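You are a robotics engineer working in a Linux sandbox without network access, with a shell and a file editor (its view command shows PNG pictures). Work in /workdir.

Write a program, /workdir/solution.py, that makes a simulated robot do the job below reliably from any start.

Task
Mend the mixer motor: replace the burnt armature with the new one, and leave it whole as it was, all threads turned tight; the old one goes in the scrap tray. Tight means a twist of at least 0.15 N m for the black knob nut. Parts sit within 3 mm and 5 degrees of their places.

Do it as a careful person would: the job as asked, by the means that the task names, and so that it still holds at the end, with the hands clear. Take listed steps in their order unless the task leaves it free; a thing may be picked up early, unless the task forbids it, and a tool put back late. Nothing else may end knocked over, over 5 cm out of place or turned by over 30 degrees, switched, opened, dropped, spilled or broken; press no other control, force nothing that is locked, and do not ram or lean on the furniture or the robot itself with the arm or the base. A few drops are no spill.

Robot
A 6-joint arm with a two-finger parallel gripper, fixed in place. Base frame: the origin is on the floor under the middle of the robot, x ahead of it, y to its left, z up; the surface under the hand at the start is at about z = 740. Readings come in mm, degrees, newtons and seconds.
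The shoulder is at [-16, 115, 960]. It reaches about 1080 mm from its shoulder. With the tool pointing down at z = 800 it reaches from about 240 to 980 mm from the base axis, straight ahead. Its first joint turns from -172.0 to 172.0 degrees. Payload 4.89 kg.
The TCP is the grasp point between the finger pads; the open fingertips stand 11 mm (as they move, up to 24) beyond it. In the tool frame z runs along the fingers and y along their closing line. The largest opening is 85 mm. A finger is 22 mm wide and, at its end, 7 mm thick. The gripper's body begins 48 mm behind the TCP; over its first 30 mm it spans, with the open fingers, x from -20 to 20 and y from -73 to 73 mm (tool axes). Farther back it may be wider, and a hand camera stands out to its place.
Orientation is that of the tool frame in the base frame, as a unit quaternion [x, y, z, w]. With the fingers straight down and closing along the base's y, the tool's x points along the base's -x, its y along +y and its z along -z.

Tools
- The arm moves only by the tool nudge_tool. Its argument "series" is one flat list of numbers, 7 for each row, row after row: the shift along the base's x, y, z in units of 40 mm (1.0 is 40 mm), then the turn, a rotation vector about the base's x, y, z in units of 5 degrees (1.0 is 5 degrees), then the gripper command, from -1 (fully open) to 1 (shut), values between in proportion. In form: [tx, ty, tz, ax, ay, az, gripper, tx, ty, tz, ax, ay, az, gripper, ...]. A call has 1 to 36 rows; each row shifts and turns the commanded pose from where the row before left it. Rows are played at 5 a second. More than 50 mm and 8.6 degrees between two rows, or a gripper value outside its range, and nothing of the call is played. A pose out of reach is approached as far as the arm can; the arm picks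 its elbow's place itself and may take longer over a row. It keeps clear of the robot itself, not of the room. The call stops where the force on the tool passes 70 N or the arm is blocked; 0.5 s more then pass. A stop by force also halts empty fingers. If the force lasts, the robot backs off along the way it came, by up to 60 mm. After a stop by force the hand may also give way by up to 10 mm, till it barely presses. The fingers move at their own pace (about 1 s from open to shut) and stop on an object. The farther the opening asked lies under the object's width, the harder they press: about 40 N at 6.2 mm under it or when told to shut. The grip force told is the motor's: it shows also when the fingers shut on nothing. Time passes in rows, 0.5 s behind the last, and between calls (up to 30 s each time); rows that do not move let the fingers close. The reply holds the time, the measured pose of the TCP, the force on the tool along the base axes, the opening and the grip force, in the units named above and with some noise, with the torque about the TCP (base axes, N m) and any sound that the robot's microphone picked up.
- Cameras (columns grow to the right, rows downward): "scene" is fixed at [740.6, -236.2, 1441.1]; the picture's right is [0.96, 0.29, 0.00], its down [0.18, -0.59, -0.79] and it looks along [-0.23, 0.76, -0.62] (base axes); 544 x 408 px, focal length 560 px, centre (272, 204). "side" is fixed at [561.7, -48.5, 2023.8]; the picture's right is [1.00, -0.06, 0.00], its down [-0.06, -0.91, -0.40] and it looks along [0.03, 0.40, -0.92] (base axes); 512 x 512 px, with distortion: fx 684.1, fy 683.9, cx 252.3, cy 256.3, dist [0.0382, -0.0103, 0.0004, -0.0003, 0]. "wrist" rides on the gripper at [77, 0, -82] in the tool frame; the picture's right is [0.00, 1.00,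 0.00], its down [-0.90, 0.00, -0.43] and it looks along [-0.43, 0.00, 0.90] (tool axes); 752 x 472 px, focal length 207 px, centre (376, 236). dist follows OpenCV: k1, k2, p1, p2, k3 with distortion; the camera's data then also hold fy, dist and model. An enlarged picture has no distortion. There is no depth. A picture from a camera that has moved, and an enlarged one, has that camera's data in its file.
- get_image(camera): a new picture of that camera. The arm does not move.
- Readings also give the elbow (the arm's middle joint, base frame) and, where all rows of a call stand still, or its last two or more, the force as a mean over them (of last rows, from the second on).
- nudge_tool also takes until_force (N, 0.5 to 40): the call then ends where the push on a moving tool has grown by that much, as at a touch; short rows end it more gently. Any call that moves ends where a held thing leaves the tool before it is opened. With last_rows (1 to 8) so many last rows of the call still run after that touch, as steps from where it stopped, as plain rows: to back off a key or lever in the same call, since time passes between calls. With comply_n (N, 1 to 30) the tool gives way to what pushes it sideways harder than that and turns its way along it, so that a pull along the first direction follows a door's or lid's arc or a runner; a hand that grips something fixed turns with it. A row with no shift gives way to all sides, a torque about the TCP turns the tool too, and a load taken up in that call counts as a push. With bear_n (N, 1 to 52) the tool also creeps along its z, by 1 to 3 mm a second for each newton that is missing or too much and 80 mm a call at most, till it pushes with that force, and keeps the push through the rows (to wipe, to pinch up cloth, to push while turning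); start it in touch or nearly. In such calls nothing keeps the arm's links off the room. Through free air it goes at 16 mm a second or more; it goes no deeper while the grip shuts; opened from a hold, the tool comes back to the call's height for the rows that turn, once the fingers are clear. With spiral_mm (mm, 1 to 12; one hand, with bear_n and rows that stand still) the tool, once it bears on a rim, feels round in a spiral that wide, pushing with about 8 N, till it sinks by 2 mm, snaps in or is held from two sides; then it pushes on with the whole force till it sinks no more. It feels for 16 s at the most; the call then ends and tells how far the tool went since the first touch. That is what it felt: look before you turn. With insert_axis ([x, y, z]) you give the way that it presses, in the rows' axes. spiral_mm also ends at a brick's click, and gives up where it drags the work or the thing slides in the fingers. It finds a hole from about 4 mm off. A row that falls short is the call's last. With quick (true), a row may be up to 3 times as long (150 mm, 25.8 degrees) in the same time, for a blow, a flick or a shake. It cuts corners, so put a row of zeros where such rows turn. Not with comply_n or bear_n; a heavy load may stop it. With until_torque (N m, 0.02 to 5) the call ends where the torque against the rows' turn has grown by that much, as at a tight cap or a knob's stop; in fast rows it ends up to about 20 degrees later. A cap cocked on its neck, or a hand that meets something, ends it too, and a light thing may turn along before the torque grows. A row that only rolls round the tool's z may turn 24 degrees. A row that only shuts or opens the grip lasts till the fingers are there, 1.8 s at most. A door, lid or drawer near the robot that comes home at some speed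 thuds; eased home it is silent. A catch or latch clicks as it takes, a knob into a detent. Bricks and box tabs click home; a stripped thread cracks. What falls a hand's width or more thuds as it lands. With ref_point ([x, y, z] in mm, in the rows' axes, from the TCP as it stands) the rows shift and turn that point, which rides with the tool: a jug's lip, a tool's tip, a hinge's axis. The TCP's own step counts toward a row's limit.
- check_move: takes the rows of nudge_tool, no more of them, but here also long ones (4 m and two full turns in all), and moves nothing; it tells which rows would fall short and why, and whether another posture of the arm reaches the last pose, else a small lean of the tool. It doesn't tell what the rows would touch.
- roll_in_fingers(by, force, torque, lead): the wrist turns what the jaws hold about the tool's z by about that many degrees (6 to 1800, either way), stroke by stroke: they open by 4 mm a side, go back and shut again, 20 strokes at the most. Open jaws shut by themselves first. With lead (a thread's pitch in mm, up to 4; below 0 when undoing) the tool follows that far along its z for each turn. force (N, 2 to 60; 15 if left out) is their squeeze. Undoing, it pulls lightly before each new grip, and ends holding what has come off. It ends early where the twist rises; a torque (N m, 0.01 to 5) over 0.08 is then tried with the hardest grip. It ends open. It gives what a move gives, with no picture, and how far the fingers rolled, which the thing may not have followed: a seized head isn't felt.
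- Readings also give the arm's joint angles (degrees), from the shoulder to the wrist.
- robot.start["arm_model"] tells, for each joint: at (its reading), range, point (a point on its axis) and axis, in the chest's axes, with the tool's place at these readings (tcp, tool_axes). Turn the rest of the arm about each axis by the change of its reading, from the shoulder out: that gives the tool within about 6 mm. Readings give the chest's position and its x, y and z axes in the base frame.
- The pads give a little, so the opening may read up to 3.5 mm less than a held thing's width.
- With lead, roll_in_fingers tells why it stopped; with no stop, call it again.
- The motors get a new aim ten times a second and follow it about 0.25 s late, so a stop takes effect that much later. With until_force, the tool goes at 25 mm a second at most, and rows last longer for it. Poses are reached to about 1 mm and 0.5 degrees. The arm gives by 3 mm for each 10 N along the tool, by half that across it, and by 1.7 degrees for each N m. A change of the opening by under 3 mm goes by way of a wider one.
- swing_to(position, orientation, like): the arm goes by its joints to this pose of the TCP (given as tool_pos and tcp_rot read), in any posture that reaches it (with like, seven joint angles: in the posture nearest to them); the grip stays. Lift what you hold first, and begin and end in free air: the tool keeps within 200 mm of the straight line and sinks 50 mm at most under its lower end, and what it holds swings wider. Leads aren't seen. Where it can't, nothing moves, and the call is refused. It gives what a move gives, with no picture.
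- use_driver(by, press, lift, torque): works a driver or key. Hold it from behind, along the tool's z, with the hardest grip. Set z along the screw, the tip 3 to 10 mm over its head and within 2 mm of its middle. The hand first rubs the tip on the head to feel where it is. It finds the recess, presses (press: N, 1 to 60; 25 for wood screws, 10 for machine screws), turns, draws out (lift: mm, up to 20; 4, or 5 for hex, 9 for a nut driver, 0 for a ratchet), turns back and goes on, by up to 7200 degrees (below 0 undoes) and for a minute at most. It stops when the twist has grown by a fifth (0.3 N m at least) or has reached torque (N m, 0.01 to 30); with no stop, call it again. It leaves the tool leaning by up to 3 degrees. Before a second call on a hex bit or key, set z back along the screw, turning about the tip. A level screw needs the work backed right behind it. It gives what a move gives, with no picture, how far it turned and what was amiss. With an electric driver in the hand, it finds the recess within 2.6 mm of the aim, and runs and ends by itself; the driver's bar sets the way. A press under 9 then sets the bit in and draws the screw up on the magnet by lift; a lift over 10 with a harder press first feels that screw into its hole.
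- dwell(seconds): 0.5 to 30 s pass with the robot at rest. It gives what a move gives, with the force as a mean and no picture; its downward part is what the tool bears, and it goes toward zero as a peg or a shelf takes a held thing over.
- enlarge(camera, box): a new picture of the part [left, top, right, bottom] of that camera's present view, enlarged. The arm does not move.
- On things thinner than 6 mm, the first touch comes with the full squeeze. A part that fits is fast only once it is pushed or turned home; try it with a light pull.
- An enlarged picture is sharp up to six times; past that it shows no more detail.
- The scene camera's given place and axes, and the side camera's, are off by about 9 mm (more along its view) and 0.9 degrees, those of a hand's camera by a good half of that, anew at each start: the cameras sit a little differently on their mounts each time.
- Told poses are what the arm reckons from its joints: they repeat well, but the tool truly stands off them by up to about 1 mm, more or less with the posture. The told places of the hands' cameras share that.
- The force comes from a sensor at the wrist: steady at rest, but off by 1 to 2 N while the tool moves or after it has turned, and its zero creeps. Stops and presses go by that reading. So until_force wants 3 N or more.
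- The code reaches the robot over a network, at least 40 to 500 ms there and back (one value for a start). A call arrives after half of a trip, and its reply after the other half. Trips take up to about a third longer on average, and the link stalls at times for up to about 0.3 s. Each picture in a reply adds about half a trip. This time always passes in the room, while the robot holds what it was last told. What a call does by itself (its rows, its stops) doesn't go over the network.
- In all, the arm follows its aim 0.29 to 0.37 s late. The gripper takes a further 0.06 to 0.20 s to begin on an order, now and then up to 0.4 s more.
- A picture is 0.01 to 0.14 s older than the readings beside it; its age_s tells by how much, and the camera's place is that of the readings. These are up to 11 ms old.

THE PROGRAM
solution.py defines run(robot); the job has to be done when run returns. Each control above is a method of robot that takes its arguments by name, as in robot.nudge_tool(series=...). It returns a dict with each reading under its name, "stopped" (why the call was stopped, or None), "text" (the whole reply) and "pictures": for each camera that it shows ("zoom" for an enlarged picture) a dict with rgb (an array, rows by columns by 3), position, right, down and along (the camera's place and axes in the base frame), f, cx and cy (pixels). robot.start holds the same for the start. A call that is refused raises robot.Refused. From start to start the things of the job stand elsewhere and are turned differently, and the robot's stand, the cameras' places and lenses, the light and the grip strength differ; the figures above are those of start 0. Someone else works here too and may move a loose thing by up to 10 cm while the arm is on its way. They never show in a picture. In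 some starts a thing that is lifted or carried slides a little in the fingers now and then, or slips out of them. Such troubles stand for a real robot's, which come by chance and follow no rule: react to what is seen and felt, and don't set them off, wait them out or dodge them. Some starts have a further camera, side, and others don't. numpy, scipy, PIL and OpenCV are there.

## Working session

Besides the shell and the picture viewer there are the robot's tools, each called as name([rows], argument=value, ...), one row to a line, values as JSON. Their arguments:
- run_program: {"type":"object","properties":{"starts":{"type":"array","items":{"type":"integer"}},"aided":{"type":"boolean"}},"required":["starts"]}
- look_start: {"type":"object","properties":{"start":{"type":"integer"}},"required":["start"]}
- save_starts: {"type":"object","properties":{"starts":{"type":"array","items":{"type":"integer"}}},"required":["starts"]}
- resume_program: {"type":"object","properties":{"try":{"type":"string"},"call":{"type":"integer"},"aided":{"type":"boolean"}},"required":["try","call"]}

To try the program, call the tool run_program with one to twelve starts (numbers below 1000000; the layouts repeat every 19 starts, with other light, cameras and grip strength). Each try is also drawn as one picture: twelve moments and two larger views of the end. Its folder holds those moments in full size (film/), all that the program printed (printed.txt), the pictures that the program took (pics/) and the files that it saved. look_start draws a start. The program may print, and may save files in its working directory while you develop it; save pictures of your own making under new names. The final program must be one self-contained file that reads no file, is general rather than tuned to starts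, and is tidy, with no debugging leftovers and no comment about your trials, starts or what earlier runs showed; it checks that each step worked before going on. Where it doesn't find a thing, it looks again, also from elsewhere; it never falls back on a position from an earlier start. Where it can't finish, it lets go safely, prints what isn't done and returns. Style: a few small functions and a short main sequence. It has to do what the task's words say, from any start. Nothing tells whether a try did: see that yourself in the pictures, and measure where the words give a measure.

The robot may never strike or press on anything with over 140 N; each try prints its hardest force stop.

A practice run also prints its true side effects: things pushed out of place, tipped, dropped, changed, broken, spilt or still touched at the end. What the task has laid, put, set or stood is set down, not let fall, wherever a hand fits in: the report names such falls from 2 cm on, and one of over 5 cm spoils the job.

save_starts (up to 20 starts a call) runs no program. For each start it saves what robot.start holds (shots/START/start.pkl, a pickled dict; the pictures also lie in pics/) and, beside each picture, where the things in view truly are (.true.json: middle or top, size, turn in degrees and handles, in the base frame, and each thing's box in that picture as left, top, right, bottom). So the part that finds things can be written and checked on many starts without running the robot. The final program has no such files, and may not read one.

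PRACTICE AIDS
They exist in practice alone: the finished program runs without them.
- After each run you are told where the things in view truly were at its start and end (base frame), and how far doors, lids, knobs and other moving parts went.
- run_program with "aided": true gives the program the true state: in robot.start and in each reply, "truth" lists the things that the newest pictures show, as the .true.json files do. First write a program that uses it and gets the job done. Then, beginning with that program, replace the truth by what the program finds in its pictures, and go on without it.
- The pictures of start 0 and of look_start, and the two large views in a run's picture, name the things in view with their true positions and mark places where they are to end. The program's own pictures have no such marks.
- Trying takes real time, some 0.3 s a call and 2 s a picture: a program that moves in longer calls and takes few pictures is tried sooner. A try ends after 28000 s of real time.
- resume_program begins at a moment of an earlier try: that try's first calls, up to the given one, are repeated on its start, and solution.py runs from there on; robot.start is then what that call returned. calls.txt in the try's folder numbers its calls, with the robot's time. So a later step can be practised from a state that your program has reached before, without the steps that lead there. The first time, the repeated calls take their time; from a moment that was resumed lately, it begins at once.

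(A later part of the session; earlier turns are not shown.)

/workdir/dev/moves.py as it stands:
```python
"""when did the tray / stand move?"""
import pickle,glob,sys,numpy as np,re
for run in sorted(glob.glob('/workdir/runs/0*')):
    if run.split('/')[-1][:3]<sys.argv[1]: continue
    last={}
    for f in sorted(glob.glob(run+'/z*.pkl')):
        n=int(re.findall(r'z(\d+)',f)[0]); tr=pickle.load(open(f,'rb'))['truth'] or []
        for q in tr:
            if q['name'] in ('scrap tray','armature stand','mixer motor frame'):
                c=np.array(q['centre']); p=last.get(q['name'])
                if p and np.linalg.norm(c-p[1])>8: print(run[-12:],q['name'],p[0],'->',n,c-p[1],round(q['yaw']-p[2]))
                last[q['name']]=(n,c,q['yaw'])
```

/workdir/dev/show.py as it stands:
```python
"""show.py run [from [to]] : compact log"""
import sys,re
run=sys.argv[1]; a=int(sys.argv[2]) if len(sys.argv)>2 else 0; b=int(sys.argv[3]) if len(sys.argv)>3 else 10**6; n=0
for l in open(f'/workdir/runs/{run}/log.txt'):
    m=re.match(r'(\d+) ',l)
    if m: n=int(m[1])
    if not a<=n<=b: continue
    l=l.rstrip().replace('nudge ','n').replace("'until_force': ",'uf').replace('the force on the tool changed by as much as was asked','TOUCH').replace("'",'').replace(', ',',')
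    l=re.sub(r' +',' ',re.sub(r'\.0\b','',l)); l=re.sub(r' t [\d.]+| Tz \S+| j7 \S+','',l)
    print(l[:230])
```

```bash
cd /workdir; python dev/moves.py 018; python dev/show.py 018_start14 | grep "SEE\|PRINT" | sed -n '/practice drop at 94/,/practice drop at 79/p' | cut -c1-130; echo; python dev/show.py 018_start5 | grep -B3 -A0 "no longer" | cut -c1-130;  echo; python dev/show.py 018_start14 | grep -B3 -A0 "nut is no longer\|has slipped" | cut -c1-130; for r in 1 11; do echo; python dev/show.py 018_start$r | grep -v " pic \|^[0-9]* n1 " | grep -B4 "met something" | cut -c1-130; done
```

```text
s/018_start1 scrap tray 136 -> 147 [30. 57.  0.] 15
s/018_start1 armature stand 214 -> 227 [-22.   2.   0.] 0
/018_start11 scrap tray 66 -> 1000 [ 0. 13.  0.] -3
/018_start11 scrap tray 1039 -> 103 [  0. -13.   0.] 3
/018_start11 scrap tray 103 -> 1040 [ 0. 13.  0.] -3
/018_start11 scrap tray 1089 -> 108 [  0. -13.   0.] 3
/018_start11 scrap tray 108 -> 1090 [ 0. 13.  0.] -3
/018_start11 scrap tray 1104 -> 110 [  0. -13.   0.] 3
/018_start11 scrap tray 110 -> 1122 [ 0. 13.  0.] -3
/018_start11 scrap tray 1124 -> 112 [  0. -13.   0.] 3
/018_start11 scrap tray 112 -> 1137 [ 0. 13.  0.] -3
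/018_start11 scrap tray 1276 -> 127 [  0. -13.   0.] 3
/018_start11 scrap tray 127 -> 1295 [ 0. 13.  0.] -3
/018_start11 scrap tray 1295 -> 129 [  0. -13.   0.] 3
/018_start11 scrap tray 130 -> 1310 [ 0. 13.  0.] -3
/018_start11 scrap tray 1319 -> 131 [  0. -13.   0.] 3
/018_start11 scrap tray 131 -> 1321 [ 0. 13.  0.] -3
/018_start11 scrap tray 1338 -> 133 [  0. -13.   0.] 3
/018_start11 scrap tray 133 -> 1340 [ 0. 13.  0.] -3
/018_start11 scrap tray 1359 -> 135 [  0. -13.   0.] 3
/018_start11 scrap tray 135 -> 1360 [ 0. 13.  0.] -3
/018_start11 scrap tray 1378 -> 137 [  0. -13.   0.] 3
/018_start11 scrap tray 137 -> 1380 [ 0. 13.  0.] -3
/018_start11 scrap tray 1529 -> 152 [  0. -13.   0.] 3
/018_start11 scrap tray 152 -> 1530 [ 0. 13.  0.] -3
/018_start11 scrap tray 1539 -> 153 [  0. -13.   0.] 3
/018_start11 scrap tray 153 -> 1541 [ 0. 13.  0.] -3
/018_start11 scrap tray 1557 -> 155 [  0. -13.   0.] 3
/018_start11 scrap tray 155 -> 1564 [ 0. 13.  0.] -3
/018_start11 scrap tray 1569 -> 156 [  0. -13.   0.] 3
/018_start11 scrap tray 156 -> 1570 [ 0. 13.  0.] -3
/018_start11 scrap tray 1586 -> 158 [  0. -13.   0.] 3
/018_start11 scrap tray 158 -> 1600 [ 0. 13.  0.] -3
/018_start11 scrap tray 1608 -> 160 [  0. -13.   0.] 3
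/018_start11 scrap tray 160 -> 1610 [ 0. 13.  0.] -3
/018_start11 scrap tray 1689 -> 168 [  0. -13.   0.] 3
/018_start11 scrap tray 168 -> 1690 [ 0. 13.  0.] -3
/018_start11 scrap tray 1699 -> 169 [  0. -13.   0.] 3
/018_start11 scrap tray 169 -> 1700 [ 0. 13.  0.] -3
/018_start11 scrap tray 1769 -> 176 [ -1. -13.   0.] 3
/018_start11 scrap tray 176 -> 1770 [ 1. 13.  0.] -3
/018_start11 scrap tray 1788 -> 178 [ -1. -13.   0.] 3
/018_start11 scrap tray 178 -> 1790 [ 1. 13.  0.] -3
/018_start11 scrap tray 1808 -> 180 [ -1. -13.   0.] 3
/018_start11 scrap tray 180 -> 1825 [ 1. 13.  0.] -3
/018_start14 scrap tray 174 -> 186 [-193. -178.   10.] -8
/018_start14 scrap tray 190 -> 198 [ -2.   3. -10.] 0
s/018_start7 scrap tray 218 -> 232 [13. 28.  0.] 5
PRINT Trouble in scrap the burnt armature: practice drop at 94
 SEE 165 burnt armature 0.33 [591. 483. 787.] tilt 107.6 err [32. 37.9 28.3] t90
 SEE 167 burnt armature 0.85 [559. 445. 759.] tilt 89.2 err [0.1 0.1 0.3] t90
 SEE 169 burnt armature 0.82 [559. 445. 760.] tilt 89.1 err [-0. -0. 0.6] t90
 SEE 170 scrap tray 0.89 [559. 554. 751.] tilt 0 err [ 0.5 2.1 -3.7] t0
 SEE 172 scrap tray 0.83 [559. 552. 754.] tilt 0 err [ 0.9 0.1 -0.6] t0
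 SEE 186 burnt armature 0.88 [356. 269. 759.] tilt 89 err [ 0.4 -0.3 -0.2] t90
 SEE 188 burnt armature 0.84 [356. 269. 759.] tilt 89.4 err [ 0.4 -0.2 -0.1] t90
 SEE 190 burnt armature 0.84 [357. 269. 759.] tilt 89.4 err [ 1. -0.1 -0.1] t90
 SEE 198 scrap tray 0.01 [549. 546. 755.] tilt 0 err [185.9 169.2 -0. ] t0
PRINT Trouble in scrap the burnt armature: the tray is no longer where it was
 SEE 201 scrap tray 0.00 [618. 574. 756.] tilt 0 err [254.6 197. 0.6] t0
 SEE 203 scrap tray 0.17 [660. 561. 759.] tilt 0 err [296.8 184.3 4.3] t0
 SEE 204 scrap tray 0.24 [753. 457. 766.] tilt 0 err [390.4 79.9 10.7] t0
 SEE 205 scrap tray 0.22 [401. 666. 768.] tilt 0 err [ 37.8 288.8 13.4] t0
 SEE 206 scrap tray 0.25 [610. 381. 751.] tilt 0 err [246.7 3.9 -4. ] t0
 SEE 207 scrap tray 0.22 [435. 675. 743.] tilt 0 err [ 72.3 298.4 -12.2] t0
 SEE 208 scrap tray 0.19 [612. 683. 754.] tilt 0 err [248.5 305.8 -1.1] t0
 SEE 210 scrap tray 0.10 [527. 599. 759.] tilt 0 err [164.1 222.4 4. ] t0
 SEE 212 scrap tray 0.53 [383. 396. 752.] tilt 0 err [19.6 18.5 -3. ] t0
 SEE 213 scrap tray 0.47 [386. 397. 756.] tilt 0 err [23.3 19.7 1.1] t0
 SEE 214 scrap tray 0.46 [738. 704. 747.] tilt 0 err [375.3 326.9 -7.9] t0
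 SEE 215 scrap tray 0.23 [482. 444. 755.] tilt 0 err [119. 67.4 0.3] t0
 SEE 216 scrap tray 0.35 [606. 797. 760.] tilt 0 err [243.1 419.7 5. ] t0
 SEE 217 scrap tray 0.49 [355. 426. 736.] tilt 0 err [ -7.9 48.6 -18.6] t0
 SEE 219 scrap tray 0.35 [303. 449. 755.] tilt 0 err [-59.8 71.6 -0.4] t0
 SEE 221 scrap tray 0.93 [366. 377. 747.] tilt 0 err [ 3.1 -0.4 -8.4] t0
 SEE 223 scrap tray 0.82 [364. 377. 755.] tilt 0 err [ 0.7 -0.2 0. ] t0
 SEE 224 burnt armature 0.71 [375. 384. 846.] tilt 51.4 err [ 0.4 -0.6 -0.6] t51 slide [ 0.1 -0.5 -0.2] [0.7 3.7 0.4]
 SEE 231 burnt armature 0.88 [358. 375. 763.] tilt 89.3 err [ 0.2 -0.7 -0.2] t90
 SEE 233 burnt armature 0.85 [358. 375. 763.] tilt 89.4 err [ 0.2 -0.7 -0.2] t90
 SEE 235 new armature 0.89 [749. 355. 803.] tilt 0 err [ 0.4 -0.7 -0. ] t0
PRINT Trouble in mount the new armature: practice drop at 79

274 n13 [380.8,356,824] h30 l0.8 F [-0.8,-3.3,1.2] gap 70 0.1
275 pic wrist
 SEE 275 knob nut 0.07 [375. 345. 750.] tilt 0 err [ 3.1 14.6 -2. ] t90
PRINT Trouble in mount the knob nut: the knob nut is no longer where it was
--
301 n20 [451.5,297,823.5] h19 l0.2 F [-1.4,-3.9,2.2] gap 70.8 0.1
302 pic wrist
 SEE 302 knob nut 0.00 [442. 296. 750.] tilt 0 err [25.1 38.1 -0. ] t0
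PRINT Trouble in mount the knob nut: the knob nut is no longer where it was

368 n14 [426.7,354.1,823.8] h30 l0.3 F [-0.6,0,0.1] gap 69.9 0.1
369 pic wrist
 SEE 369 knob nut 0.44 [436. 350. 750.] tilt 0 err [-3. 0.9 -1. ] t53
PRINT Trouble in mount the knob nut: the knob nut is no longer where it was
--
453 n1 [332.7,190.7,763.7] h-86 l58.9 F [0.1,0.1,0.8] gap 24.9 44.2
454 n4 {uf13} [332.4,190.7,782.1] h-86 l59 F [-0.4,0,-0.7] gap 24.9 43.8
455 n23 [457.1,267.3,794.1] h30 l30.1 F [0.3,-0.3,1.5] gap 23.2 0.7
PRINT Trouble in mount the knob nut: the knob nut has slipped out

 CONFIRM True [518. 704. 755.] [522. 703. 755.] tilt 0 err [1.3 1.6 0. ] t0
155 n13 [477.6,651.5,841.4] h80 l6.2 F [-4.6,3.3,-0.8] gap 70.4 0.1
 SEE 156 burnt armature 0.83 [476. 625. 765.] tilt 78.6 err [-0.2 1. 0.5] t79
158 n10 {uf6} [478.5,650.8,791] h80 l6.2 F [-0.1,-0.9,0.7] gap 37.2 0.1 stopped in row 10: TOUCH
PRINT Trouble in scrap the burnt armature: the fingers met something on their way down
--
 CONFIRM True [520. 703. 755.] [522. 703. 755.] tilt 0 err [1.3 1.8 0. ] t0
167 n13 [478.8,650.9,841.9] h80 l5.1 F [0.3,-0.1,-0.2] gap 70.4 0
 SEE 168 burnt armature 0.84 [475. 625. 766.] tilt 78.1 err [-0.8 1. 0.9] t79
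171 n10 {uf6} [477.7,650.6,790.9] h81 l5.1 F [-1.3,0.1,1.8] gap 37.2 0.1 stopped in row 10: TOUCH
PRINT Trouble in scrap the burnt armature: the fingers met something on their way down
--
 CONFIRM True [520. 703. 755.] [522. 703. 755.] tilt 0 err [ 1.4 1.8 -0. ] t0
180 n13 [480.7,649.3,840.9] h82 l3.8 F [-0.3,0.7,0] gap 70.4 0.1
 SEE 181 burnt armature 0.83 [475. 625. 765.] tilt 78.2 err [-0.6 1.1 0.1] t79
184 n10 {uf6} [480.2,650,793.5] h82 l3.6 F [-0.3,0.6,1.2] gap 37.2 0 stopped in row 10: TOUCH
PRINT Trouble in scrap the burnt armature: the fingers met something on their way down

 SEE 202 new armature 0.87 [601. 525. 770.] tilt 83.9 err [0.1 1.3 0.4] t84
203 n28 [609.5,555.1,843.3] h-105 l24.1 F [-3.2,-2.1,-4.3] gap 70 0
 SEE 204 new armature 0.88 [601. 526. 770.] tilt 83.9 err [-0.2 1.7 0.4] t84
209 n10 {uf6} [606.9,556.2,796.2] h-105 l24.7 F [0.2,-2.1,-0.3] gap 36.8 0 stopped in row 10: TOUCH
PRINT Trouble in mount the new armature: the fingers met something on their way down
--
 CONFIRM True [612. 614. 755.] [612. 614. 755.] tilt 0 err [0.1 3. 0. ] t0
216 n14 [606.8,556.7,842.7] h76 l24.2 F [5.4,3.7,4.7] gap 70 0.2
 SEE 217 new armature 0.87 [601. 525. 770.] tilt 83.8 err [ 0. 1.3 -0.4] t84
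221 n10 {uf6} [608.8,553.9,789.1] h76 l23.8 F [0.5,-1.4,-0.5] gap 36.8 0 stopped in row 10: TOUCH
PRINT Trouble in mount the new armature: the fingers met something on their way down
```

```bash
cd /workdir && ls && wc -l src/*.py dev/*.py && cat build.sh && cat src/geom.py src/things.py src/arm.py
```

```text
build.sh
dev
pics
runs
shots
solution.py
src
start0
truth_table.py
   106 src/arm.py
   196 src/bench.py
   123 src/geom.py
   410 src/job.py
   103 src/things.py
   216 src/vision.py
    55 dev/base.py
    24 dev/cases.py
    17 dev/chaos.py
    38 dev/exp.py
    14 dev/fast.py
    31 dev/hooks.py
    40 dev/lib.py
    96 dev/measure.py
     9 dev/mont.py
    12 dev/moves.py
     9 dev/see.py
    10 dev/show.py
    13 dev/slides.py
    26 dev/spy.py
     8 dev/sub.py
    14 dev/t1.py
    19 dev/t10.py
    11 dev/t11.py
    19 dev/t12.py
    12 dev/t13.py
    40 dev/t14.py
    32 dev/t15.py
     9 dev/t16.py
    15 dev/t2.py
    17 dev/t3.py
    43 dev/t4.py
    13 dev/t5.py
    16 dev/t6.py
    19 dev/t7.py
    16 dev/t8.py
    22 dev/t9.py
  1873 total
#!/bin/bash
cd /workdir; cat src/{geom,things,arm,vision,bench,job}.py "$@" > solution.py; python -m pyflakes solution.py 2>/dev/null; python -c "import solution"; wc -l solution.py
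import functools
import itertools

import cv2
import numpy as np
from scipy.spatial.distance import cdist
from scipy.spatial.transform import Rotation

X, Y, Z = np.eye(3)
TABLE = 740.0
STUDS = (40, -40)
PITCH, THREAD, TIGHT = 0.8, 5.0, 0.25
PADS, SPREAD, ROOMS = 15.7, 14, (5, 0.5)
ATTEMPTS, STEEPEST = 10, 63


# ---------------------------------------------------------------- poses (4 x 4, mm and degrees)

def shift(by):
    pose = np.eye(4)
    pose[:3, 3] = by
    return pose


def turn(by):
    pose = np.eye(4)
    pose[:3, :3] = cv2.Rodrigues(np.radians(by))[0]
    return pose


def moved(pose, points):
    return points @ pose[:3, :3].T + pose[:3, 3]


def rotvec(pose):
    return Rotation.from_matrix(pose[:3, :3]).as_rotvec(degrees=True)


def unit(vectors):
    return vectors / (np.linalg.norm(vectors, axis=-1, keepdims=True) + 1e-12)


def wrap(angle):
    return (angle + 180) % 360 - 180


def bearing(vector):
    return np.degrees(np.arctan2(vector[1], vector[0]))


def angle_between(a, b):
    return np.degrees(np.arccos(np.clip(unit(a) @ unit(b), -1, 1)))


inverse, norm = np.linalg.inv, np.linalg.norm


# ---------------------------------------------------------------- shapes

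DIRECTIONS = 12
WARM, RED, DARK, GREY = range(DIRECTIONS, DIRECTIONS + 4)
SPRAY = unit(np.random.default_rng(0).normal(size=(4000, 3)))


def ring(x, y, z, radius):
    """Points of a level circle, each with its tangent."""
    a = np.linspace(0, 2 * np.pi, int(16 + 2 * radius), endpoint=False)
    return np.c_[x + radius * np.cos(a), y + radius * np.sin(a), z + 0 * a, -np.sin(a), np.cos(a), 0 * a]


def line(a, b):
    """Points of a straight edge, each with its tangent."""
    points = np.linspace(a, b, int(5 + norm(b - a) / 3))[1:-1]
    return np.c_[points, np.tile(unit(b - a), (len(points), 1))]


class Solid:
    """A convex body: its bounding planes, its sharp edges and points strewn over its skin."""

    def __init__(self, middle, half, normals, offsets, edges, colour, cone=None):
        self.planes = np.c_[normals, -offsets - normals @ middle]
        rays = SPRAY[:int(20 + half @ np.roll(half, 1) / 4)] * half
        self.skin = middle + rays / (rays @ normals.T / offsets).max(1, keepdims=True)
        self.edges, self.colour, self.cone = np.vstack(edges), colour, cone

    def outline(self, eye):
        """The sharp edges and, for a round body, the two lines that bound it as seen from the eye."""
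        if self.cone is None:
            return self.edges
        foot, top, r0, r1 = self.cone
        sight = eye - foot
        cosine = (r0 + (r1 - r0) * sight[2] / (top - foot)[2]) / (norm(sight[:2]) + 1e-9)
        if abs(cosine) >= 1:
            return self.edges
        sides = [turn(Z * (bearing(sight) + s * np.degrees(np.arccos(cosine))))[:3, 0] for s in (1, -1)]
        return np.vstack([self.edges] + [line(foot + r0 * side, top + r1 * side) for side in sides])

    def hides(self, points, eye):
        here = points @ self.planes[:, :3].T + self.planes[:, 3] + 0.15
        there = self.planes @ np.r_[eye, 1] + 0.15
        cross = here / (here - there + 1e-12)
        enter = np.where(here > 0, np.where(there > 0, 2, cross), 0).max(1)
        leave = np.where((here <= 0) & (there > 0), cross, 1).min(1)
        return enter < leave

    def distance(self, points):
        return (points @ self.planes[:, :3].T + self.planes[:, 3]).max(1)


def block(xs, ys, zs, colour=GREY):
    corners = np.array(list(itertools.product(xs, ys, zs)), float)
    half = np.ptp(corners, axis=0) / 2
    edges = [line(a, b) for a, b in itertools.combinations(corners, 2) if (a != b).sum() == 1]
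    return Solid(corners.mean(0), half, np.r_[np.eye(3), -np.eye(3)], np.r_[half, half], edges, colour)


def drum(zs, radii, colour=GREY, x=0.0):
    (z0, z1), (r0, r1) = zs, np.broadcast_to(radii, 2)
    foot, top, radius = np.array([x, 0, z0]), np.array([x, 0, z1]), (r0 + r1) / 2
    sides = unit(ring(0, 0, (r0 - r1) / (z1 - z0), 1)[:, :3])
    offsets = np.r_[0.985 * radius * norm(sides[:, :2], axis=1), (z1 - z0) / 2, (z1 - z0) / 2]
    return Solid((foot + top) / 2, np.array([radius, radius, (z1 - z0) / 2]), np.vstack([sides, Z, -Z]), offsets,
                 [ring(x, 0, z0, r0), ring(x, 0, z1, r1)], colour, (foot, top, r0, r1))


class Thing:
    """Solids with further edges (marks). A part has holds: poses where the fingers take it by its width along y.
    Tilts are the rotation vectors with which it may be found, rests those with which it is set down for a new grip."""

    def __init__(self, name, solids, marks=(), round=False, holds=(), width=0, tilts=(0 * X,), rests=(),
                 bore=0, pose=np.eye(4)):
        self.name, self.solids, self.marks, self.round, self.bore = name, solids, list(marks), round, bore
        self.holds, self.width, self.tilts, self.rests, self.pose, self.haunts = holds, width, tilts, rests, pose, []
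        self.skin = np.vstack([solid.skin for solid in solids])
        self.colours = np.concatenate([[solid.colour] * len(solid.skin) for solid in solids])
        self.centre = Z * (self.skin[:, 2].min() + self.skin[:, 2].max()) / 2
        self.radius = norm(self.skin - self.centre, axis=1).max()

    @property
    def middle(self):
        return moved(self.pose, self.centre)

    @property
    def upright(self):
        return angle_between(Z, self.pose[:3, 2]) < 15

    def outline(self, eye):
        edges = np.vstack([solid.outline(moved(inverse(self.pose), eye)) for solid in self.solids] + self.marks)
        return np.c_[moved(self.pose, edges[:, :3]), edges[:, 3:] @ self.pose[:3, :3].T]

    def distance(self, points):
        points = moved(inverse(self.pose), points)
        return np.maximum(np.min([solid.distance(points) for solid in self.solids], axis=0),
                          self.bore - norm(points[:, :2], axis=1))

    def has_room(self, pose, others, give):
        """Whether, at this pose, it is neither deeper in the table than the give nor largely inside the others."""
        core = moved(pose, 0.75 * self.skin + 0.25 * self.centre)
        return moved(pose, self.skin)[:, 2].min() > TABLE - give and np.mean(clearance(core, others) < 0) < 0.35


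def clearance(points, things):
    return np.min([points[:, 2] - TABLE] + [thing.distance(points) for thing in things], axis=0)


def in_sight(points, eye, things):
    seen = np.ones(len(points), bool)
    for thing in things:
        local = moved(inverse(thing.pose), np.vstack([points, eye]))
        for solid in thing.solids:
            seen[seen] = ~solid.hides(local[:-1][seen], local[-1])
    return seen


def pair(xs, ys, zs, colour=GREY):
    """A block and its twin, half a turn away."""
    return [block(np.multiply(xs, side), np.multiply(ys, side), zs, colour) for side in (1, -1)]


def walls(x, y, thickness, height, colour):
    return (pair((-x, x), (y - thickness, y), (0, height), colour)
            + pair((x - thickness, x), (-y, y), (0, height), colour))


def make_frame():
    return Thing("motor frame", [block((-48, 48), (-35, 35), (36, 66))] + pair((32.5, 48), (-12, 12), (10, 98))
                 + [drum((98, 117), 2.4, x=x) for x in STUDS], [ring(0, 0, 66, 21.6)], bore=21.6)


def make_bridge():
    return Thing("bearing bridge", pair((9, 49.8), (-11.9, 11.9), (14, 24)) + [drum((14, 27), 12)]
                 + pair((14.7, 30.7), (-7, 7), (0, 14), DARK),
                 [ring(0, 0, 27, 7), ring(0, 0, 27, 4.45)] + [ring(x, 0, 24, 3.6) for x in STUDS],
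                 holds=[shift(18 * Z)] + [shift([x, 0, 12]) @ turn(X * a) for x in (27, -27) for a in (90, -90)],
                 width=24, tilts=[*np.outer((0, 35, 71, 90, 135, 180), X), 30 * Y, 90 * Y], rests=(90 * Y, -90 * Y))


def make_nut():
    return Thing("knob nut", [drum((0, 8.6), 7, DARK), drum((8.6, 20), 12.1, DARK)],
                 [ring(0, 0, z, 2.95) for z in (0, 20)], round=True, holds=[shift(13 * Z)], width=24,
                 tilts=np.outer((0, 30, 58, 90, 120, 150, 180), X), rests=(0 * X, 90 * X))


def make_armature(name, copper):
    return Thing(name, [drum((0, 112.8), 4), drum((112.8, 114), (4, 2.8)), drum((25.6, 56), 20.45),
                        drum((17.5, 20.6), (15.1, 17.7), copper), drum((20.6, 60.3), 17.7, copper),
                        drum((60.3, 69), (17.7, 11.3), copper), drum((69, 85), 11.4, copper)], [ring(0, 0, 85, 8.8)],
                 round=True, holds=[shift(78 * Z)], width=22.8, tilts=np.outer(range(0, 109, 18), X), rests=[90 * X])


def make_tray():
    return Thing("scrap tray", walls(85, 47.5, 2, 30, RED) + [block((-85, 85), (-47.5, 47.5), (0, 3), RED)])


def make_hand(pose, gap, whole=True):
    tip, pad = np.interp(gap, [0, 24, 50, 70, 85], [24, 23.7, 20.8, 16, 11]), gap / 2
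    return Thing("hand", pair((-11, 11), (pad, pad + 7), (tip - 42, tip))
                 + pair((-8, 8), (pad + 7, pad + 14), (tip - 42, tip - 5))
                 + pair((-19, 19), (pad + 2, pad + 30), (tip - 75, tip - 42))
                 + [block((-20, 20), (-65, 65), (-80, -42))]
                 + whole * [drum((-200, -78), 45), block((55, 100), (-23, 23), (-115, -72))], pose=pose)


@functools.cache
def hand_skin(gap):
    return make_hand(np.eye(4), gap).skin


# ---------------------------------------------------------------- the arm

class Mishap(Exception):
    """A step did not work out; it may be tried again."""


def hand_pose(position, heading, lean=(0, 0, 0)):
    """Fingers down, the hand camera looking along the heading, then leaned by a level rotation vector."""
    return shift(position) @ turn(lean) @ turn(Z * heading) @ turn(Y * 180)


def heading_and_lean(pose):
    lean = unit(np.cross(-Z, pose[:3, 2])) * angle_between(-Z, pose[:3, 2])
    return bearing(-(turn(-lean) @ pose)[:3, 0]), lean


class Arm:
    def __init__(self, robot):
        self.robot, self.reading, self.model = robot, robot.start, robot.start["arm_model"]
        self.chest = shift(self.reading["chest position"])
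        self.chest[:3, :3] = np.transpose(self.reading["chest axes"])
        self.base = moved(self.chest, np.array(self.model["point"][0]))
        self.aim, self.opening = self.pose, self.gap

    @property
    def pose(self):
        pose = shift(self.reading["tool_pos"])
        pose[:3, :3] = Rotation.from_quat(self.reading["tcp_rot"]).as_matrix()
        return pose

    @property
    def gap(self):
        return self.reading["finger_gap"]

    @property
    def pinching(self):
        return self.gap > 4 and self.reading["grasp_force"] > 5

    def wrist_turn(self, pose):
        """Roughly the last joint's angle at this pose."""
        return wrap(bearing(pose[:3, 3] - self.base) - 11 - heading_and_lean(pose)[0])

    def reaches(self, pose):
        """Whether the arm gets there with some room left in every joint."""
        model, goal = self.model, inverse(self.chest) @ pose
        home = shift(model["tcp"])
        home[:3, :3] = np.transpose(model["tool_axes"])
        joints, (low, high) = np.array(model["at"]), np.transpose(model["range"])
        joints[0], joints[-1] = bearing(pose[:3, 3] - self.base) - 11, self.wrist_turn(pose)
        room = np.minimum(10, (high - low) / 2)
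        for _ in range(20):
            chain, hinges = np.eye(4), []
            for point, axis, angle in zip(np.array(model["point"]), np.array(model["axis"]), joints - model["at"]):
                hinges.append((moved(chain, point), chain[:3, :3] @ axis))
                chain = chain @ shift(point) @ turn(axis * angle) @ shift(-point)
            tool = chain @ home
            error = np.r_[goal[:3, 3] - tool[:3, 3], 200 * np.radians(rotvec(goal @ inverse(tool)))]
            if norm(error) < 0.5:
                return True
            slopes = np.array([np.r_[np.cross(axis, tool[:3, 3] - point), 200 * axis] for point, axis in hinges])
            step = np.degrees(np.linalg.solve(slopes @ slopes.T + 50 * np.eye(len(joints)), slopes @ error))
            joints = np.clip(joints + step * min(1, 25 / abs(step).max()), low + room, high - room)
        return False

    def path(self, start, end, step=45.0):
        """Poses, one a row, along a straight line; the wrist turns the way that its range allows."""
        (h0, lean0), (h1, lean1) = heading_and_lean(start), heading_and_lean(end)
        rough = self.wrist_turn(start) - self.wrist_turn(end)
        sweep = rough + wrap(h1 - h0 - rough)
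        way = end[:3, 3] - start[:3, 3]
        rows = int(max(norm(way) / step, (abs(sweep) + norm(lean1 - lean0)) / 8.4)) + 1
        return [hand_pose(start[:3, 3] + t * way, h0 + t * sweep, lean0 + t * (lean1 - lean0))
                for t in np.arange(1, rows + 1) / rows]

    def play(self, poses, **options):
        """Go through the poses; True if a force or a torque ended the move early."""
        for rows in (poses[first:first + 36] for first in range(0, len(poses), 36)):
            series = [[*(end - start)[:3, 3] / 40, *rotvec(end @ inverse(start)) / 5, max(1 - self.opening / 42.5, -1)]
                      for start, end in zip([self.aim, *rows], rows)]
            self.reading = self.robot.nudge_tool(series=np.round(series, 5).ravel().tolist(), **options)
            stopped, short = self.reading["stopped"], "out of reach" in self.reading["text"]
            self.aim = self.pose if stopped or short or "bear_n" in options else rows[-1]
            if short or stopped and "asked" not in stopped and "bear_n" not in options:
                raise Mishap(stopped or "a pose was out of reach")
            if stopped:
                return True
        return False

    def go(self, *waypoints, step=45.0, **options):
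        legs = zip((self.aim, *waypoints), waypoints)
        return self.play([pose for start, end in legs for pose in self.path(start, end, step)], **options)

    def settle(self, pose, within=0.5):
        """Go to a pose near by and take out what the joints leave over."""
        for _ in range(4):
            self.go(pose)
            off, twist = self.pose[:3, 3] - pose[:3, 3], rotvec(self.pose @ inverse(pose))
            if norm(off[:2]) < within and norm(twist) < 0.4:
                return
            self.aim = shift(pose[:3, 3] + 0.7 * off) @ turn(0.7 * twist) @ shift(-pose[:3, 3]) @ pose

    def grip(self, opening):
        self.opening = opening
        self.play([self.aim])
```

```bash
cd /workdir && cat src/vision.py src/bench.py
```

```text
# ---------------------------------------------------------------- seeing

def told_pose(picture):
    pose = shift(picture["position"])
    pose[:3, :3] = Rotation.from_matrix(np.c_[picture["right"], picture["down"], picture["along"]]).as_matrix()
    return pose


class View:
    """A picture from a camera that stands off its told pose by the mount; the hand hides a part of it."""

    def __init__(self, picture, mount, hand):
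        self.rgb, self.f = picture["rgb"].astype(np.float32), picture["f"]
        self.centre, self.size = np.array([picture["cx"], picture["cy"]]) - 0.5, np.array(self.rgb.shape[1::-1])
        self.told, self.mount, self.hand = told_pose(picture), mount, hand
        tone = cv2.GaussianBlur(16 * np.sqrt(self.rgb), (0, 0), 0.8)
        dx, dy = cv2.Sobel(tone, -1, 1, 0) / 8, cv2.Sobel(tone, -1, 0, 1) / 8
        self.grain = np.dstack([(dy * dy - dx * dx).sum(2), (-2 * dx * dy).sum(2)])
        r, g, b = cv2.split(cv2.GaussianBlur(self.rgb, (0, 0), 1) + 1)
        ruddy, yellowness = (r > 1.5 * b) & (r > 1.15 * g), (g - b) / np.maximum(r - b, 1)
        dark = np.clip(4 - 5 * g / np.percentile(np.maximum(r, g), 70), 0, 1) * ~ruddy
        self.hues = np.dstack([ruddy & (yellowness > 0.3), ruddy & (yellowness < 0.3), dark, -np.float32(ruddy)])

    @property
    def pose(self):
        return self.told @ self.mount

    def pixels(self, points):
        seen = moved(inverse(self.pose), points)
        return seen[..., :2] / np.maximum(seen[..., 2:], 1) * self.f + self.centre

    def scale(self, point):
        """Pixels for each mm at this point."""
        return self.f / max(moved(inverse(self.pose), point)[2], 30)

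    def shows(self, points, things):
        inside = (abs(self.pixels(points) - self.size / 2) < self.size / 2 - 3).all(1)
        return inside & in_sight(points, self.pose[:3, 3], [self.hand, *things])

    def covered(self, things):
        mask = np.zeros(self.rgb.shape[:2], np.uint8)
        for thing in things:
            for solid in thing.solids:
                corners = np.clip(self.pixels(moved(thing.pose, solid.edges[:, :3])), -9999, 9999)
                cv2.fillConvexPoly(mask, cv2.convexHull(corners.astype(np.int32)), 1)
        return mask > 0

    def evidence(self, slack, known=()):
        """Maps of how well each pixel, give or take the slack, suits each edge direction and each colour.
        What lies on known things counts less, what lies on the hand not at all."""
        power = norm(self.grain, axis=2) + 1e-6
        strength, spot = np.clip((np.sqrt(power) - 3) / 8, 0, 1), np.ones((int(slack / 2) * 2 + 1,) * 2, np.uint8)
        edges = [np.clip(self.grain @ np.float32([np.cos(a), np.sin(a)]) / power, 0, 1) ** 4 * strength
                 for a in np.arange(DIRECTIONS) * 2 * np.pi / DIRECTIONS]
        edges = np.dstack([cv2.GaussianBlur(cv2.dilate(edge, spot), (0, 0), slack / 3) for edge in edges])
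        maps = np.dstack([edges - edges.mean(2, keepdims=True), self.hues])
        maps[self.covered(known)] *= 0.7
        maps[self.covered([self.hand])] = 0
        maps[[0, -1]] = maps[:, [0, -1]] = 0
        return maps

    def read(self, maps, points, channels, offsets):
        """The maps' values at the points (columns) when these are shifted by each offset (rows)."""
        x, y, depth = (np.float32(moved(inverse(self.pose), points).T)[:, None]
                       + np.float32((offsets @ self.pose[:3, :3]).T)[:, :, None].copy())
        (width, height), (cx, cy), scale = self.size.tolist(), self.centre.tolist(), self.f / np.maximum(depth, 1)
        u = (x * scale + cx + 0.5).clip(0, width - 1).astype(np.int32)
        v = (y * scale + cy + 0.5).clip(0, height - 1).astype(np.int32)
        return maps.take((v * width + u) * maps.shape[2] + channels)

    def tangents(self, edges):
        return unit(self.pixels(edges[:, :3] + 0.1 * edges[:, 3:]) - self.pixels(edges[:, :3]))

    def shares(self, edges):
        """Weights with which edges that coincide in the picture count once."""
        spots = self.pixels(edges[:, :3]) / self.scale(edges[0, :3])
        return 1 / np.maximum(1 - cdist(spots, spots) / 3, 0).sum(1)

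    def match(self, edges, reach):
        """For each point of the edges: how far across it the picture has a like edge, and how strong that is."""
        (tu, tv), steps = self.tangents(edges).T[:, :, None], np.arange(-reach - 1, reach + 1.1, 0.5)
        u, v = self.pixels(edges[:, :3]).T[:, :, None]
        grain = cv2.remap(self.grain, np.float32(u + steps * tv), np.float32(v - steps * tu), cv2.INTER_CUBIC)
        along = grain[..., 0] * (tu * tu - tv * tv) + grain[..., 1] * 2 * tu * tv
        profile = np.sqrt(np.maximum(3 * along - 2 * norm(grain, axis=2), 0))
        before, here, after = profile[:, :-2], profile[:, 1:-1], profile[:, 2:]
        strength = ((here > before) & (here >= after)) * np.clip((here - 2) / 10, 0, 1)
        best = np.arange(len(edges)), (strength * np.exp(-1.5 * (steps[1:-1] / reach) ** 2)).argmax(1)
        between = (after - before)[best] / np.maximum((2 * here - before - after)[best], 1e-6)
        return steps[1:-1][best[1]] + 0.25 * np.clip(between, -1, 1), strength[best]


def put(things, pose):
    """Move things as one, so that the first of them has this pose."""
    move = pose @ inverse(things[0].pose)
    for thing in things:
        thing.pose = move @ thing.pose


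def grid(half, step, a=X, b=Y):
    ticks = np.arange(-int(half / step), int(half / step) + 1) * step
    points = (ticks[:, None, None] * a + ticks[:, None] * b).reshape(-1, 3)
    return points[norm(points, axis=1) <= half]


def ball(half, step):
    points = np.vstack([grid(half, step) + height * Z for height in np.unique(grid(half, step))])
    return points[norm(points, axis=1) <= half]


def rate(things, view, maps, pose, offsets):
    """How well the things suit the view's evidence when the first of them has this pose, at each of the offsets."""
    move = pose @ inverse(things[0].pose)
    eye = moved(inverse(move), view.pose[:3, 3])
    edges = np.vstack([thing.outline(eye) for thing in things])
    skin = np.vstack([np.c_[moved(thing.pose, thing.skin), thing.colours] for thing in things])
    edges, skin = (points[in_sight(points[:, :3], eye, things)]
                   for points in (edges[::len(edges) // 700 + 1], skin[::len(skin) // 200 + 1]))
    edges = np.c_[moved(move, edges[:, :3]), edges[:, 3:] @ move[:3, :3].T]
    lengths, colours = np.cumsum(view.shares(edges)), skin[:, 3].astype(int)
    edges = edges[np.searchsorted(lengths, np.linspace(0, lengths[-1], 120))]
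    directions = np.round(bearing(view.tangents(edges).T) * DIRECTIONS / 180).astype(int) % DIRECTIONS
    by_edges = view.read(maps, edges[:, :3], directions, offsets).mean(1)
    by_colours = view.read(maps, moved(move, skin[:, :3]), colours, offsets) @ (1 / (np.bincount(colours) + 5))[colours]
    return (by_edges + 0.3 * by_colours) * np.sqrt(lengths[-1])


def search(things, views, poses, offsets, step, known=()):
    """Poses for the first of the things out of all poses at all offsets, the best looking first."""
    evidence = [(view, view.evidence(max(2, step * view.scale(poses[0][:3, 3])), known)) for view in views]
    found, nearness = [], np.interp(norm(offsets[:, :2], axis=1), [60, 200], [1, 0.8])
    for pose in poses:
        rating = nearness * sum(rate(things, view, maps, pose, offsets) for view, maps in evidence)
        for _ in range(3):
            best = rating.argmax()
            found.append((rating[best], shift(offsets[best]) @ pose))
            rating[norm(offsets - offsets[best], axis=1) < 3 * step] = -1
    return [pose for _, pose in sorted(found, key=lambda entry: -entry[0])]


def seen_edges(things, view, others):
    edges = np.vstack([thing.outline(view.pose[:3, 3]) for thing in things])
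    return edges[view.shows(edges[:, :3], [*things, *others])]


def fit(things, views, others, freedom, axes=np.eye(4), reach=10, mount_freedom=(0,) * 6):
    """Move the things as one, and the camera on its mount, till their edges lie on those of the pictures.
    A freedom tells how far the three shifts and the three turns may roughly go."""
    stiffness, total = 1 / (np.r_[freedom, mount_freedom] + 1e-4) ** 2, np.zeros(12)
    for reach in np.geomspace(reach, 2, 10):
        pivot = shift(things[0].middle - axes[:3, 3]) @ axes
        matrix, vector = np.diag(stiffness), -stiffness * total
        for view in views:
            edges = seen_edges(things, view, others)
            if len(edges) < 10:
                continue
            points, across = edges[:, :3], view.tangents(edges)[:, ::-1] * [1, -1]
            offsets, strengths = view.match(edges, reach)
            pull = ((view.pixels(points + 0.1 * np.eye(3)[:, None]) - view.pixels(points)) * across).sum(2).T / 0.1
            slopes = np.hstack([sign * part @ frame[:3, :3] for sign, frame in ((1, pivot), (-1, view.pose))
                                for part in (pull, np.radians(np.cross(points - frame[:3, 3], pull)))])
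            weighted = slopes.T * 0.2 * strengths / (1 + (3 * offsets / reach) ** 2)
            matrix, vector = matrix + weighted @ slopes, vector + weighted @ offsets
        step = np.linalg.solve(matrix, vector)
        total += step
        put(things, pivot @ shift(step[:3]) @ turn(step[3:6]) @ inverse(pivot) @ things[0].pose)
        views[0].mount[:] = views[0].mount @ shift(step[6:9]) @ turn(step[9:])


def likeness(things, view, others):
    """The share of the things' edges that the picture bears out, and how much edge speaks for them on balance."""
    edges, eye = seen_edges(things, view, others), view.pose[:3, 3]
    if len(edges) < 10:
        return 0, 0
    hidden = in_sight(np.vstack([thing.outline(eye)[:, :3] for thing in things]), eye, things).sum() / len(edges) - 1
    strengths, shares = view.match(edges, np.clip(0.5 * view.scale(things[0].middle), 1, 3))[1], view.shares(edges)
    borne = np.minimum(3 * strengths, 1) @ shares
    return borne / shares.sum() / (1 + 0.15 * hidden), borne - 0.4 * shares.sum()


def off_colour(thing, view, others):
    """The share of the thing's skin in view that lacks its colour in the picture."""
    skin = moved(thing.pose, thing.skin)
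    hues = view.read(view.hues, skin, thing.colours - WARM, np.zeros((1, 3)))[0]
    seen = view.shows(skin, [thing, *others])
    return np.sum(1 - hues[seen & (thing.colours != GREY)]) / (seen.sum() + 1)


def recognise(things, views, others, guesses, freedom, axes=np.eye(4)):
    """Fit the things from each guess, then from shaken copies of the best; returns the share that they end with."""
    first, tried, dice = things[0], [], np.random.default_rng(0)
    for guess in [*guesses, *[None] * 2 * int(max(freedom))]:
        if guess is None:
            shake, pivot = 0.4 * dice.normal(0, freedom), shift(first.middle - axes[:3, 3]) @ axes
            guess = pivot @ shift(shake[:3]) @ turn(shake[3:]) @ inverse(pivot) @ first.pose
        put(things, guess)
        fit(things, views, others, freedom, axes, reach=max(4, 2 * views[0].scale(first.middle)))
        shares, balances = zip(*[likeness(things, view, others) for view in views])
        tried.append((sum(balances), min(shares), first.pose))
        _, share, pose = max(tried, key=lambda entry: entry[0])
        put(things, pose)
    return share


def calibrate(things, views):
    """Find the things and the camera's true mount from views spread evenly round them."""
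    guess = things[0].pose
    places = np.array([search(things, [view], [guess], grid(22, 1.2), 1.2)[0][:3, 3] for view in views])
    put(things, shift(places.mean(0) - guess[:3, 3]) @ guess)
    errors = [(places.mean(0) - place) @ view.pose[:3, :3] for place, view in zip(places, views)]
    views[0].mount[:] = views[0].mount @ shift(np.mean(errors, axis=0))
    for reach in (24, 10):
        fit(things, views, [], (5, 5, 0, 0, 0, 5), reach=reach, mount_freedom=(6, 6, 6, 0.7, 0.7, 0.7))
    return min(likeness(things, view, [])[0] for view in views)


# ---------------------------------------------------------------- finding things and getting about

ON_A_LEVEL, AT_ANY_HEIGHT = (5, 5, 0, 0, 0, 5), (5, 5, 6, 0, 0, 5)
IN_THE_FINGERS, ANYHOW = (3, 0.5, 3, 0.5, 5, 0.5), (9, 9, 3, 12, 12, 12)
LIKE = 0.55


def best_places(thing, poses):
    """The thing's middle at the first few poses that lie well apart."""
    places = []
    for place in (moved(pose, thing.centre) for pose in poses):
        if all(norm((place - other)[:2]) > 30 for other in places):
            places.append(place)
    return places[:6]


def resting(thing, place, tilts):
    """The poses, at these tilts, in which the thing touches the table with its middle over the place."""
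    poses, step = [], min(20, 600 / thing.radius)
    for tilt in tilts:
        for yaw in np.arange(0, 360 if norm(tilt) % 180 else step if thing.round else 180, step):
            pose = turn(Z * yaw) @ turn(tilt) @ shift(-thing.centre)
            poses.append(shift(on_table(place) - Z * moved(pose, thing.skin)[:, 2].min()) @ pose)
    return poses


def guess_poses(part, views, middle, others):
    """The best looking ways, and the best at each tilt, in which the part can lie in line with the middle."""
    sight, step = middle - views[0].pose[:3, 3], 1.5 + part.radius / 40
    slope, heights = sight / sight[2], np.arange(0, 130, 2.5 * step)
    poses = [shift(slope * [1, 1, 0] * (moved(pose, part.centre) - middle)[2]) @ pose
             for pose in resting(part, middle, part.tilts)]
    borne = clearance(middle + np.outer(TABLE + heights - middle[2], slope), others) < 0.7 * part.radius
    offsets = np.vstack([grid(12 + 0.3 * part.radius, step) + height * slope for height in heights[borne]])
    found = [pose for pose in search([part], views, poses, offsets, step) if part.has_room(pose, others, 5)]
    return found[:8] + list({tuple(pose[2, :3].round(2)): pose for pose in reversed(found)}.values())


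def make_out(part, views, middle, others):
    """Whether the views show the part, lying anyhow, in line with the middle. One view leaves its depth unsure."""
    guesses = guess_poses(part, views, middle, others) + [part.pose] * (len(views) - 1)
    if not guesses:
        return False
    swayed = [pose @ shift(part.centre) @ turn(by) @ shift(-part.centre) for pose in guesses for by in ball(6, 4)]
    guesses += search([part], views, swayed, ball(7.5, 1.5), 1.2)[:8]
    least, give = (1.15 * LIKE, 4) if len(views) > 1 else (0.9 * LIKE, 15)
    return (recognise([part], views, others, guesses, ANYHOW, views[0].pose) > least
            and part.has_room(part.pose, others, give) and all(off_colour(part, view, others) < 0.45 for view in views))


def on_table(point):
    return np.r_[point[:2], TABLE]


class Bench:
    """The arm, the things whose places are known, and the one in the hand with its pose there."""

    def __init__(self, robot):
        self.robot, self.arm, self.camera = robot, Arm(robot), robot.start["pictures"]["wrist"]
        self.told_mount, self.mount = inverse(self.arm.pose) @ told_pose(self.camera), np.eye(4)
        self.things, self.held, self.in_hand, self.troubled = [], None, None, False

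    @property
    def holding(self):
        return self.held is not None and self.arm.pinching and abs(self.arm.gap - self.held.width) < 3.5

    def others(self, *things):
        if self.held:
            self.held.pose = self.arm.pose @ self.in_hand
        return [thing for thing in self.things if thing not in things]

    def hold(self, thing, in_hand):
        self.held, self.in_hand, self.troubled = thing, in_hand, False

    def let_go(self):
        if self.held:
            self.held.pose, self.held = self.arm.pose @ self.in_hand, None

    def look(self, point, half):
        """The hand camera's view of this far round the point."""
        camera = self.camera
        x, y, depth = moved(inverse(self.arm.pose @ self.told_mount @ self.mount), point)
        size, scale = camera["rgb"].shape[1::-1], camera["f"] / max(depth, 50)
        middle = np.clip([x * scale + camera["cx"], y * scale + camera["cy"]], 0, size)
        box = np.clip(middle + np.array([[-1], [1]]) * max(half * scale, 36), 0, size).astype(int)
        picture = self.robot.enlarge(camera="wrist", box=box.ravel().tolist())["pictures"]["zoom"]
        return View(picture, self.mount, make_hand(told_pose(picture) @ inverse(self.told_mount), self.arm.gap, False))

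    def hop(self, goal):
        """Go to a pose, rising over whatever stands on the way."""
        arm = self.arm
        body = hand_skin(round(max(arm.gap, arm.opening)))
        if self.held:
            body = np.vstack([body, moved(self.in_hand, self.held.skin)])
        poses, heights = [arm.aim] + arm.path(arm.aim, goal, 20), []
        obstacles = [(thing.middle, moved(thing.pose, thing.skin)) for thing in self.others(self.held)]
        for pose in poses:
            points = moved(pose, body)
            floor = np.full(len(points), TABLE + (25 if self.held else 135))
            for middle, skin in obstacles:
                over = norm((points - middle)[:, :2], axis=1) < norm((skin - middle)[:, :2], axis=1).max() + 30
                floor[over] = np.maximum(floor[over], skin[:, 2].max() + 12)
            heights.append(pose[2, 3] + max(0, (floor - points[:, 2]).max()))
        heights = np.minimum(np.maximum.accumulate(heights), np.maximum.accumulate(heights[::-1])[::-1])
        way = [shift(Z * (height - pose[2, 3])) @ pose for pose, height in zip(poses, heights)]
        arm.go(*way, goal, step=25 if self.held else 45)

    def hover(self, point, side=0):
        """Go high over the point, or as near to that as the arm reaches."""
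        out = (point - self.arm.base) * [1, 1, 0]
        self.arm.opening = self.arm.opening if self.held else 85
        for distance in np.arange(np.clip(norm(out), 450, 900), 300, -30):
            pose = hand_pose(on_table(self.arm.base) + distance * unit(out) + 300 * Z, bearing(out) + side) @ shift(50 * X)
            if self.arm.reaches(pose):
                return self.hop(pose)

    def glimpse(self, things):
        """The places where the scene camera seems to show the things."""
        picture = self.robot.get_image(camera="scene")["pictures"]["scene"]
        view = View(picture, np.eye(4), make_hand(self.arm.pose, self.arm.gap))
        along, eye = view.pose[:3, 2:].T
        middle, offsets = eye + along * (TABLE - eye[2]) / along[2], grid(700, 7)
        offsets = offsets[norm(middle + offsets - on_table(self.arm.base), axis=1) < 1100]
        offsets = offsets[view.shows(middle + offsets, [])]
        return best_places(things[0], search(things, [view], resting(things[0], middle, things[0].tilts), offsets, 7))

    def find(self, things, near=None):
        """Look from above for things that belong together: round where they were, then elsewhere."""
        first = things[0]
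        for place, side in self.outlooks(things, first.middle if near is None else near):
            self.hover(place, side)
            if any(self.confirm(things, spot) for spot in self.scan(things, place)):
                self.things += [thing for thing in things if thing not in self.things]
                return
        raise Mishap(f"the {first.name} is not to be seen")

    def outlooks(self, things, near):
        """Places to look round, each with the side to look from."""
        out = unit((near - self.arm.base) * [1, 1, 0])
        yield from ((near, 0), (near, 100))
        yield from ((on_table(near + 250 * moved(turn(Z * angle), out)), 0) for angle in (150, -150, 90, -90))
        yield near, -100
        yield from ((place, 0) for place in self.glimpse(things))

    def scan(self, things, place):
        """The place, the things' haunts under it, and where round it the hand camera seems to show them."""
        first, others, offsets = things[0], self.others(*things), grid(200, 4)
        yield from [place] + [haunt for haunt in first.haunts[-2:] if norm((haunt - place)[:2]) < 40]
        if first.holds:
            raised = np.vstack([offsets + height * Z for height in (30, 65, 105)])
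            offsets = np.vstack([offsets, raised[clearance(on_table(place) + raised, others) < 25]])
        view, alike = self.look(on_table(place), 190), [it for it in others if it.holds or GREY in it.colours]
        poses = search(things, [view], resting(first, place, first.tilts), offsets, 4, alike)
        yield from best_places(first, [pose for pose in poses if not first.holds or first.has_room(pose, others, 9)])

    def confirm(self, things, middle):
        """Whether a close look bears out that the things are about here; a part must show from two sides."""
        first, was, others = things[0], things[0].pose, self.others(*things)
        views = [self.look(middle, first.radius + (35 if first.holds else 60))]
        if not first.holds:
            guesses = search(things, views, resting(first, middle, first.tilts), grid(55, 2), 2)[:5]
            seen = recognise(things, views, others, guesses, AT_ANY_HEIGHT) > 1.2 * LIKE
            put(things, shift((TABLE - first.pose[2, 3]) * Z) @ first.pose)
        elif seen := make_out(first, views, middle, others):
            self.hover(first.middle, 100 if self.arm.wrist_turn(self.arm.aim) > -50 else -50)
            seen = make_out(first, views + [self.look(first.middle, first.radius + 35)], first.middle, others)
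        put(things, first.pose @ turn(180 * Z * (first.pose[:3, 0] @ was[:3, 0] < 0)) if seen else was)
        return seen

    def check(self, thing, freedom=ON_A_LEVEL):
        """Whether the thing is about where it is thought to be; if so, its pose is brought up to date."""
        was, view = thing.pose, self.look(thing.middle, thing.radius + 15)
        guesses = [was] + search([thing], [view], [was], grid(12, 1), 1)
        if recognise([thing], [view], self.others(thing), guesses, freedom) > LIKE:
            return True
        thing.pose = was
        return False

    def check_hand(self, target=None):
        """Whether the held thing shows; if so, how it sits and where its target stands are brought up to date."""
        thing = self.held
        if not self.holding:
            raise Mishap(f"the {thing.name} has slipped out")
        view, others = self.look(moved(self.arm.pose, 35 * Z), 55), self.others(thing)
        tool = view.hand.pose
        thing.pose, pads = tool @ self.in_hand, tool @ shift(PADS * Z)
        poses = [pads @ turn(Y * angle) @ inverse(pads) @ thing.pose for angle in range(-60, 61, 4)]
        guesses = [thing.pose] + search([thing], [view], poses, grid(22, 1, tool[:3, 0], tool[:3, 2]), 1)[:8]
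        if recognise([thing], [view], others, guesses, IN_THE_FINGERS, tool) < LIKE:
            return False
        self.in_hand = inverse(tool) @ thing.pose
        if target:
            fit([target], [view], self.others(target), (1, 1, 0, 0, 0, 1), reach=6)
        return True
```

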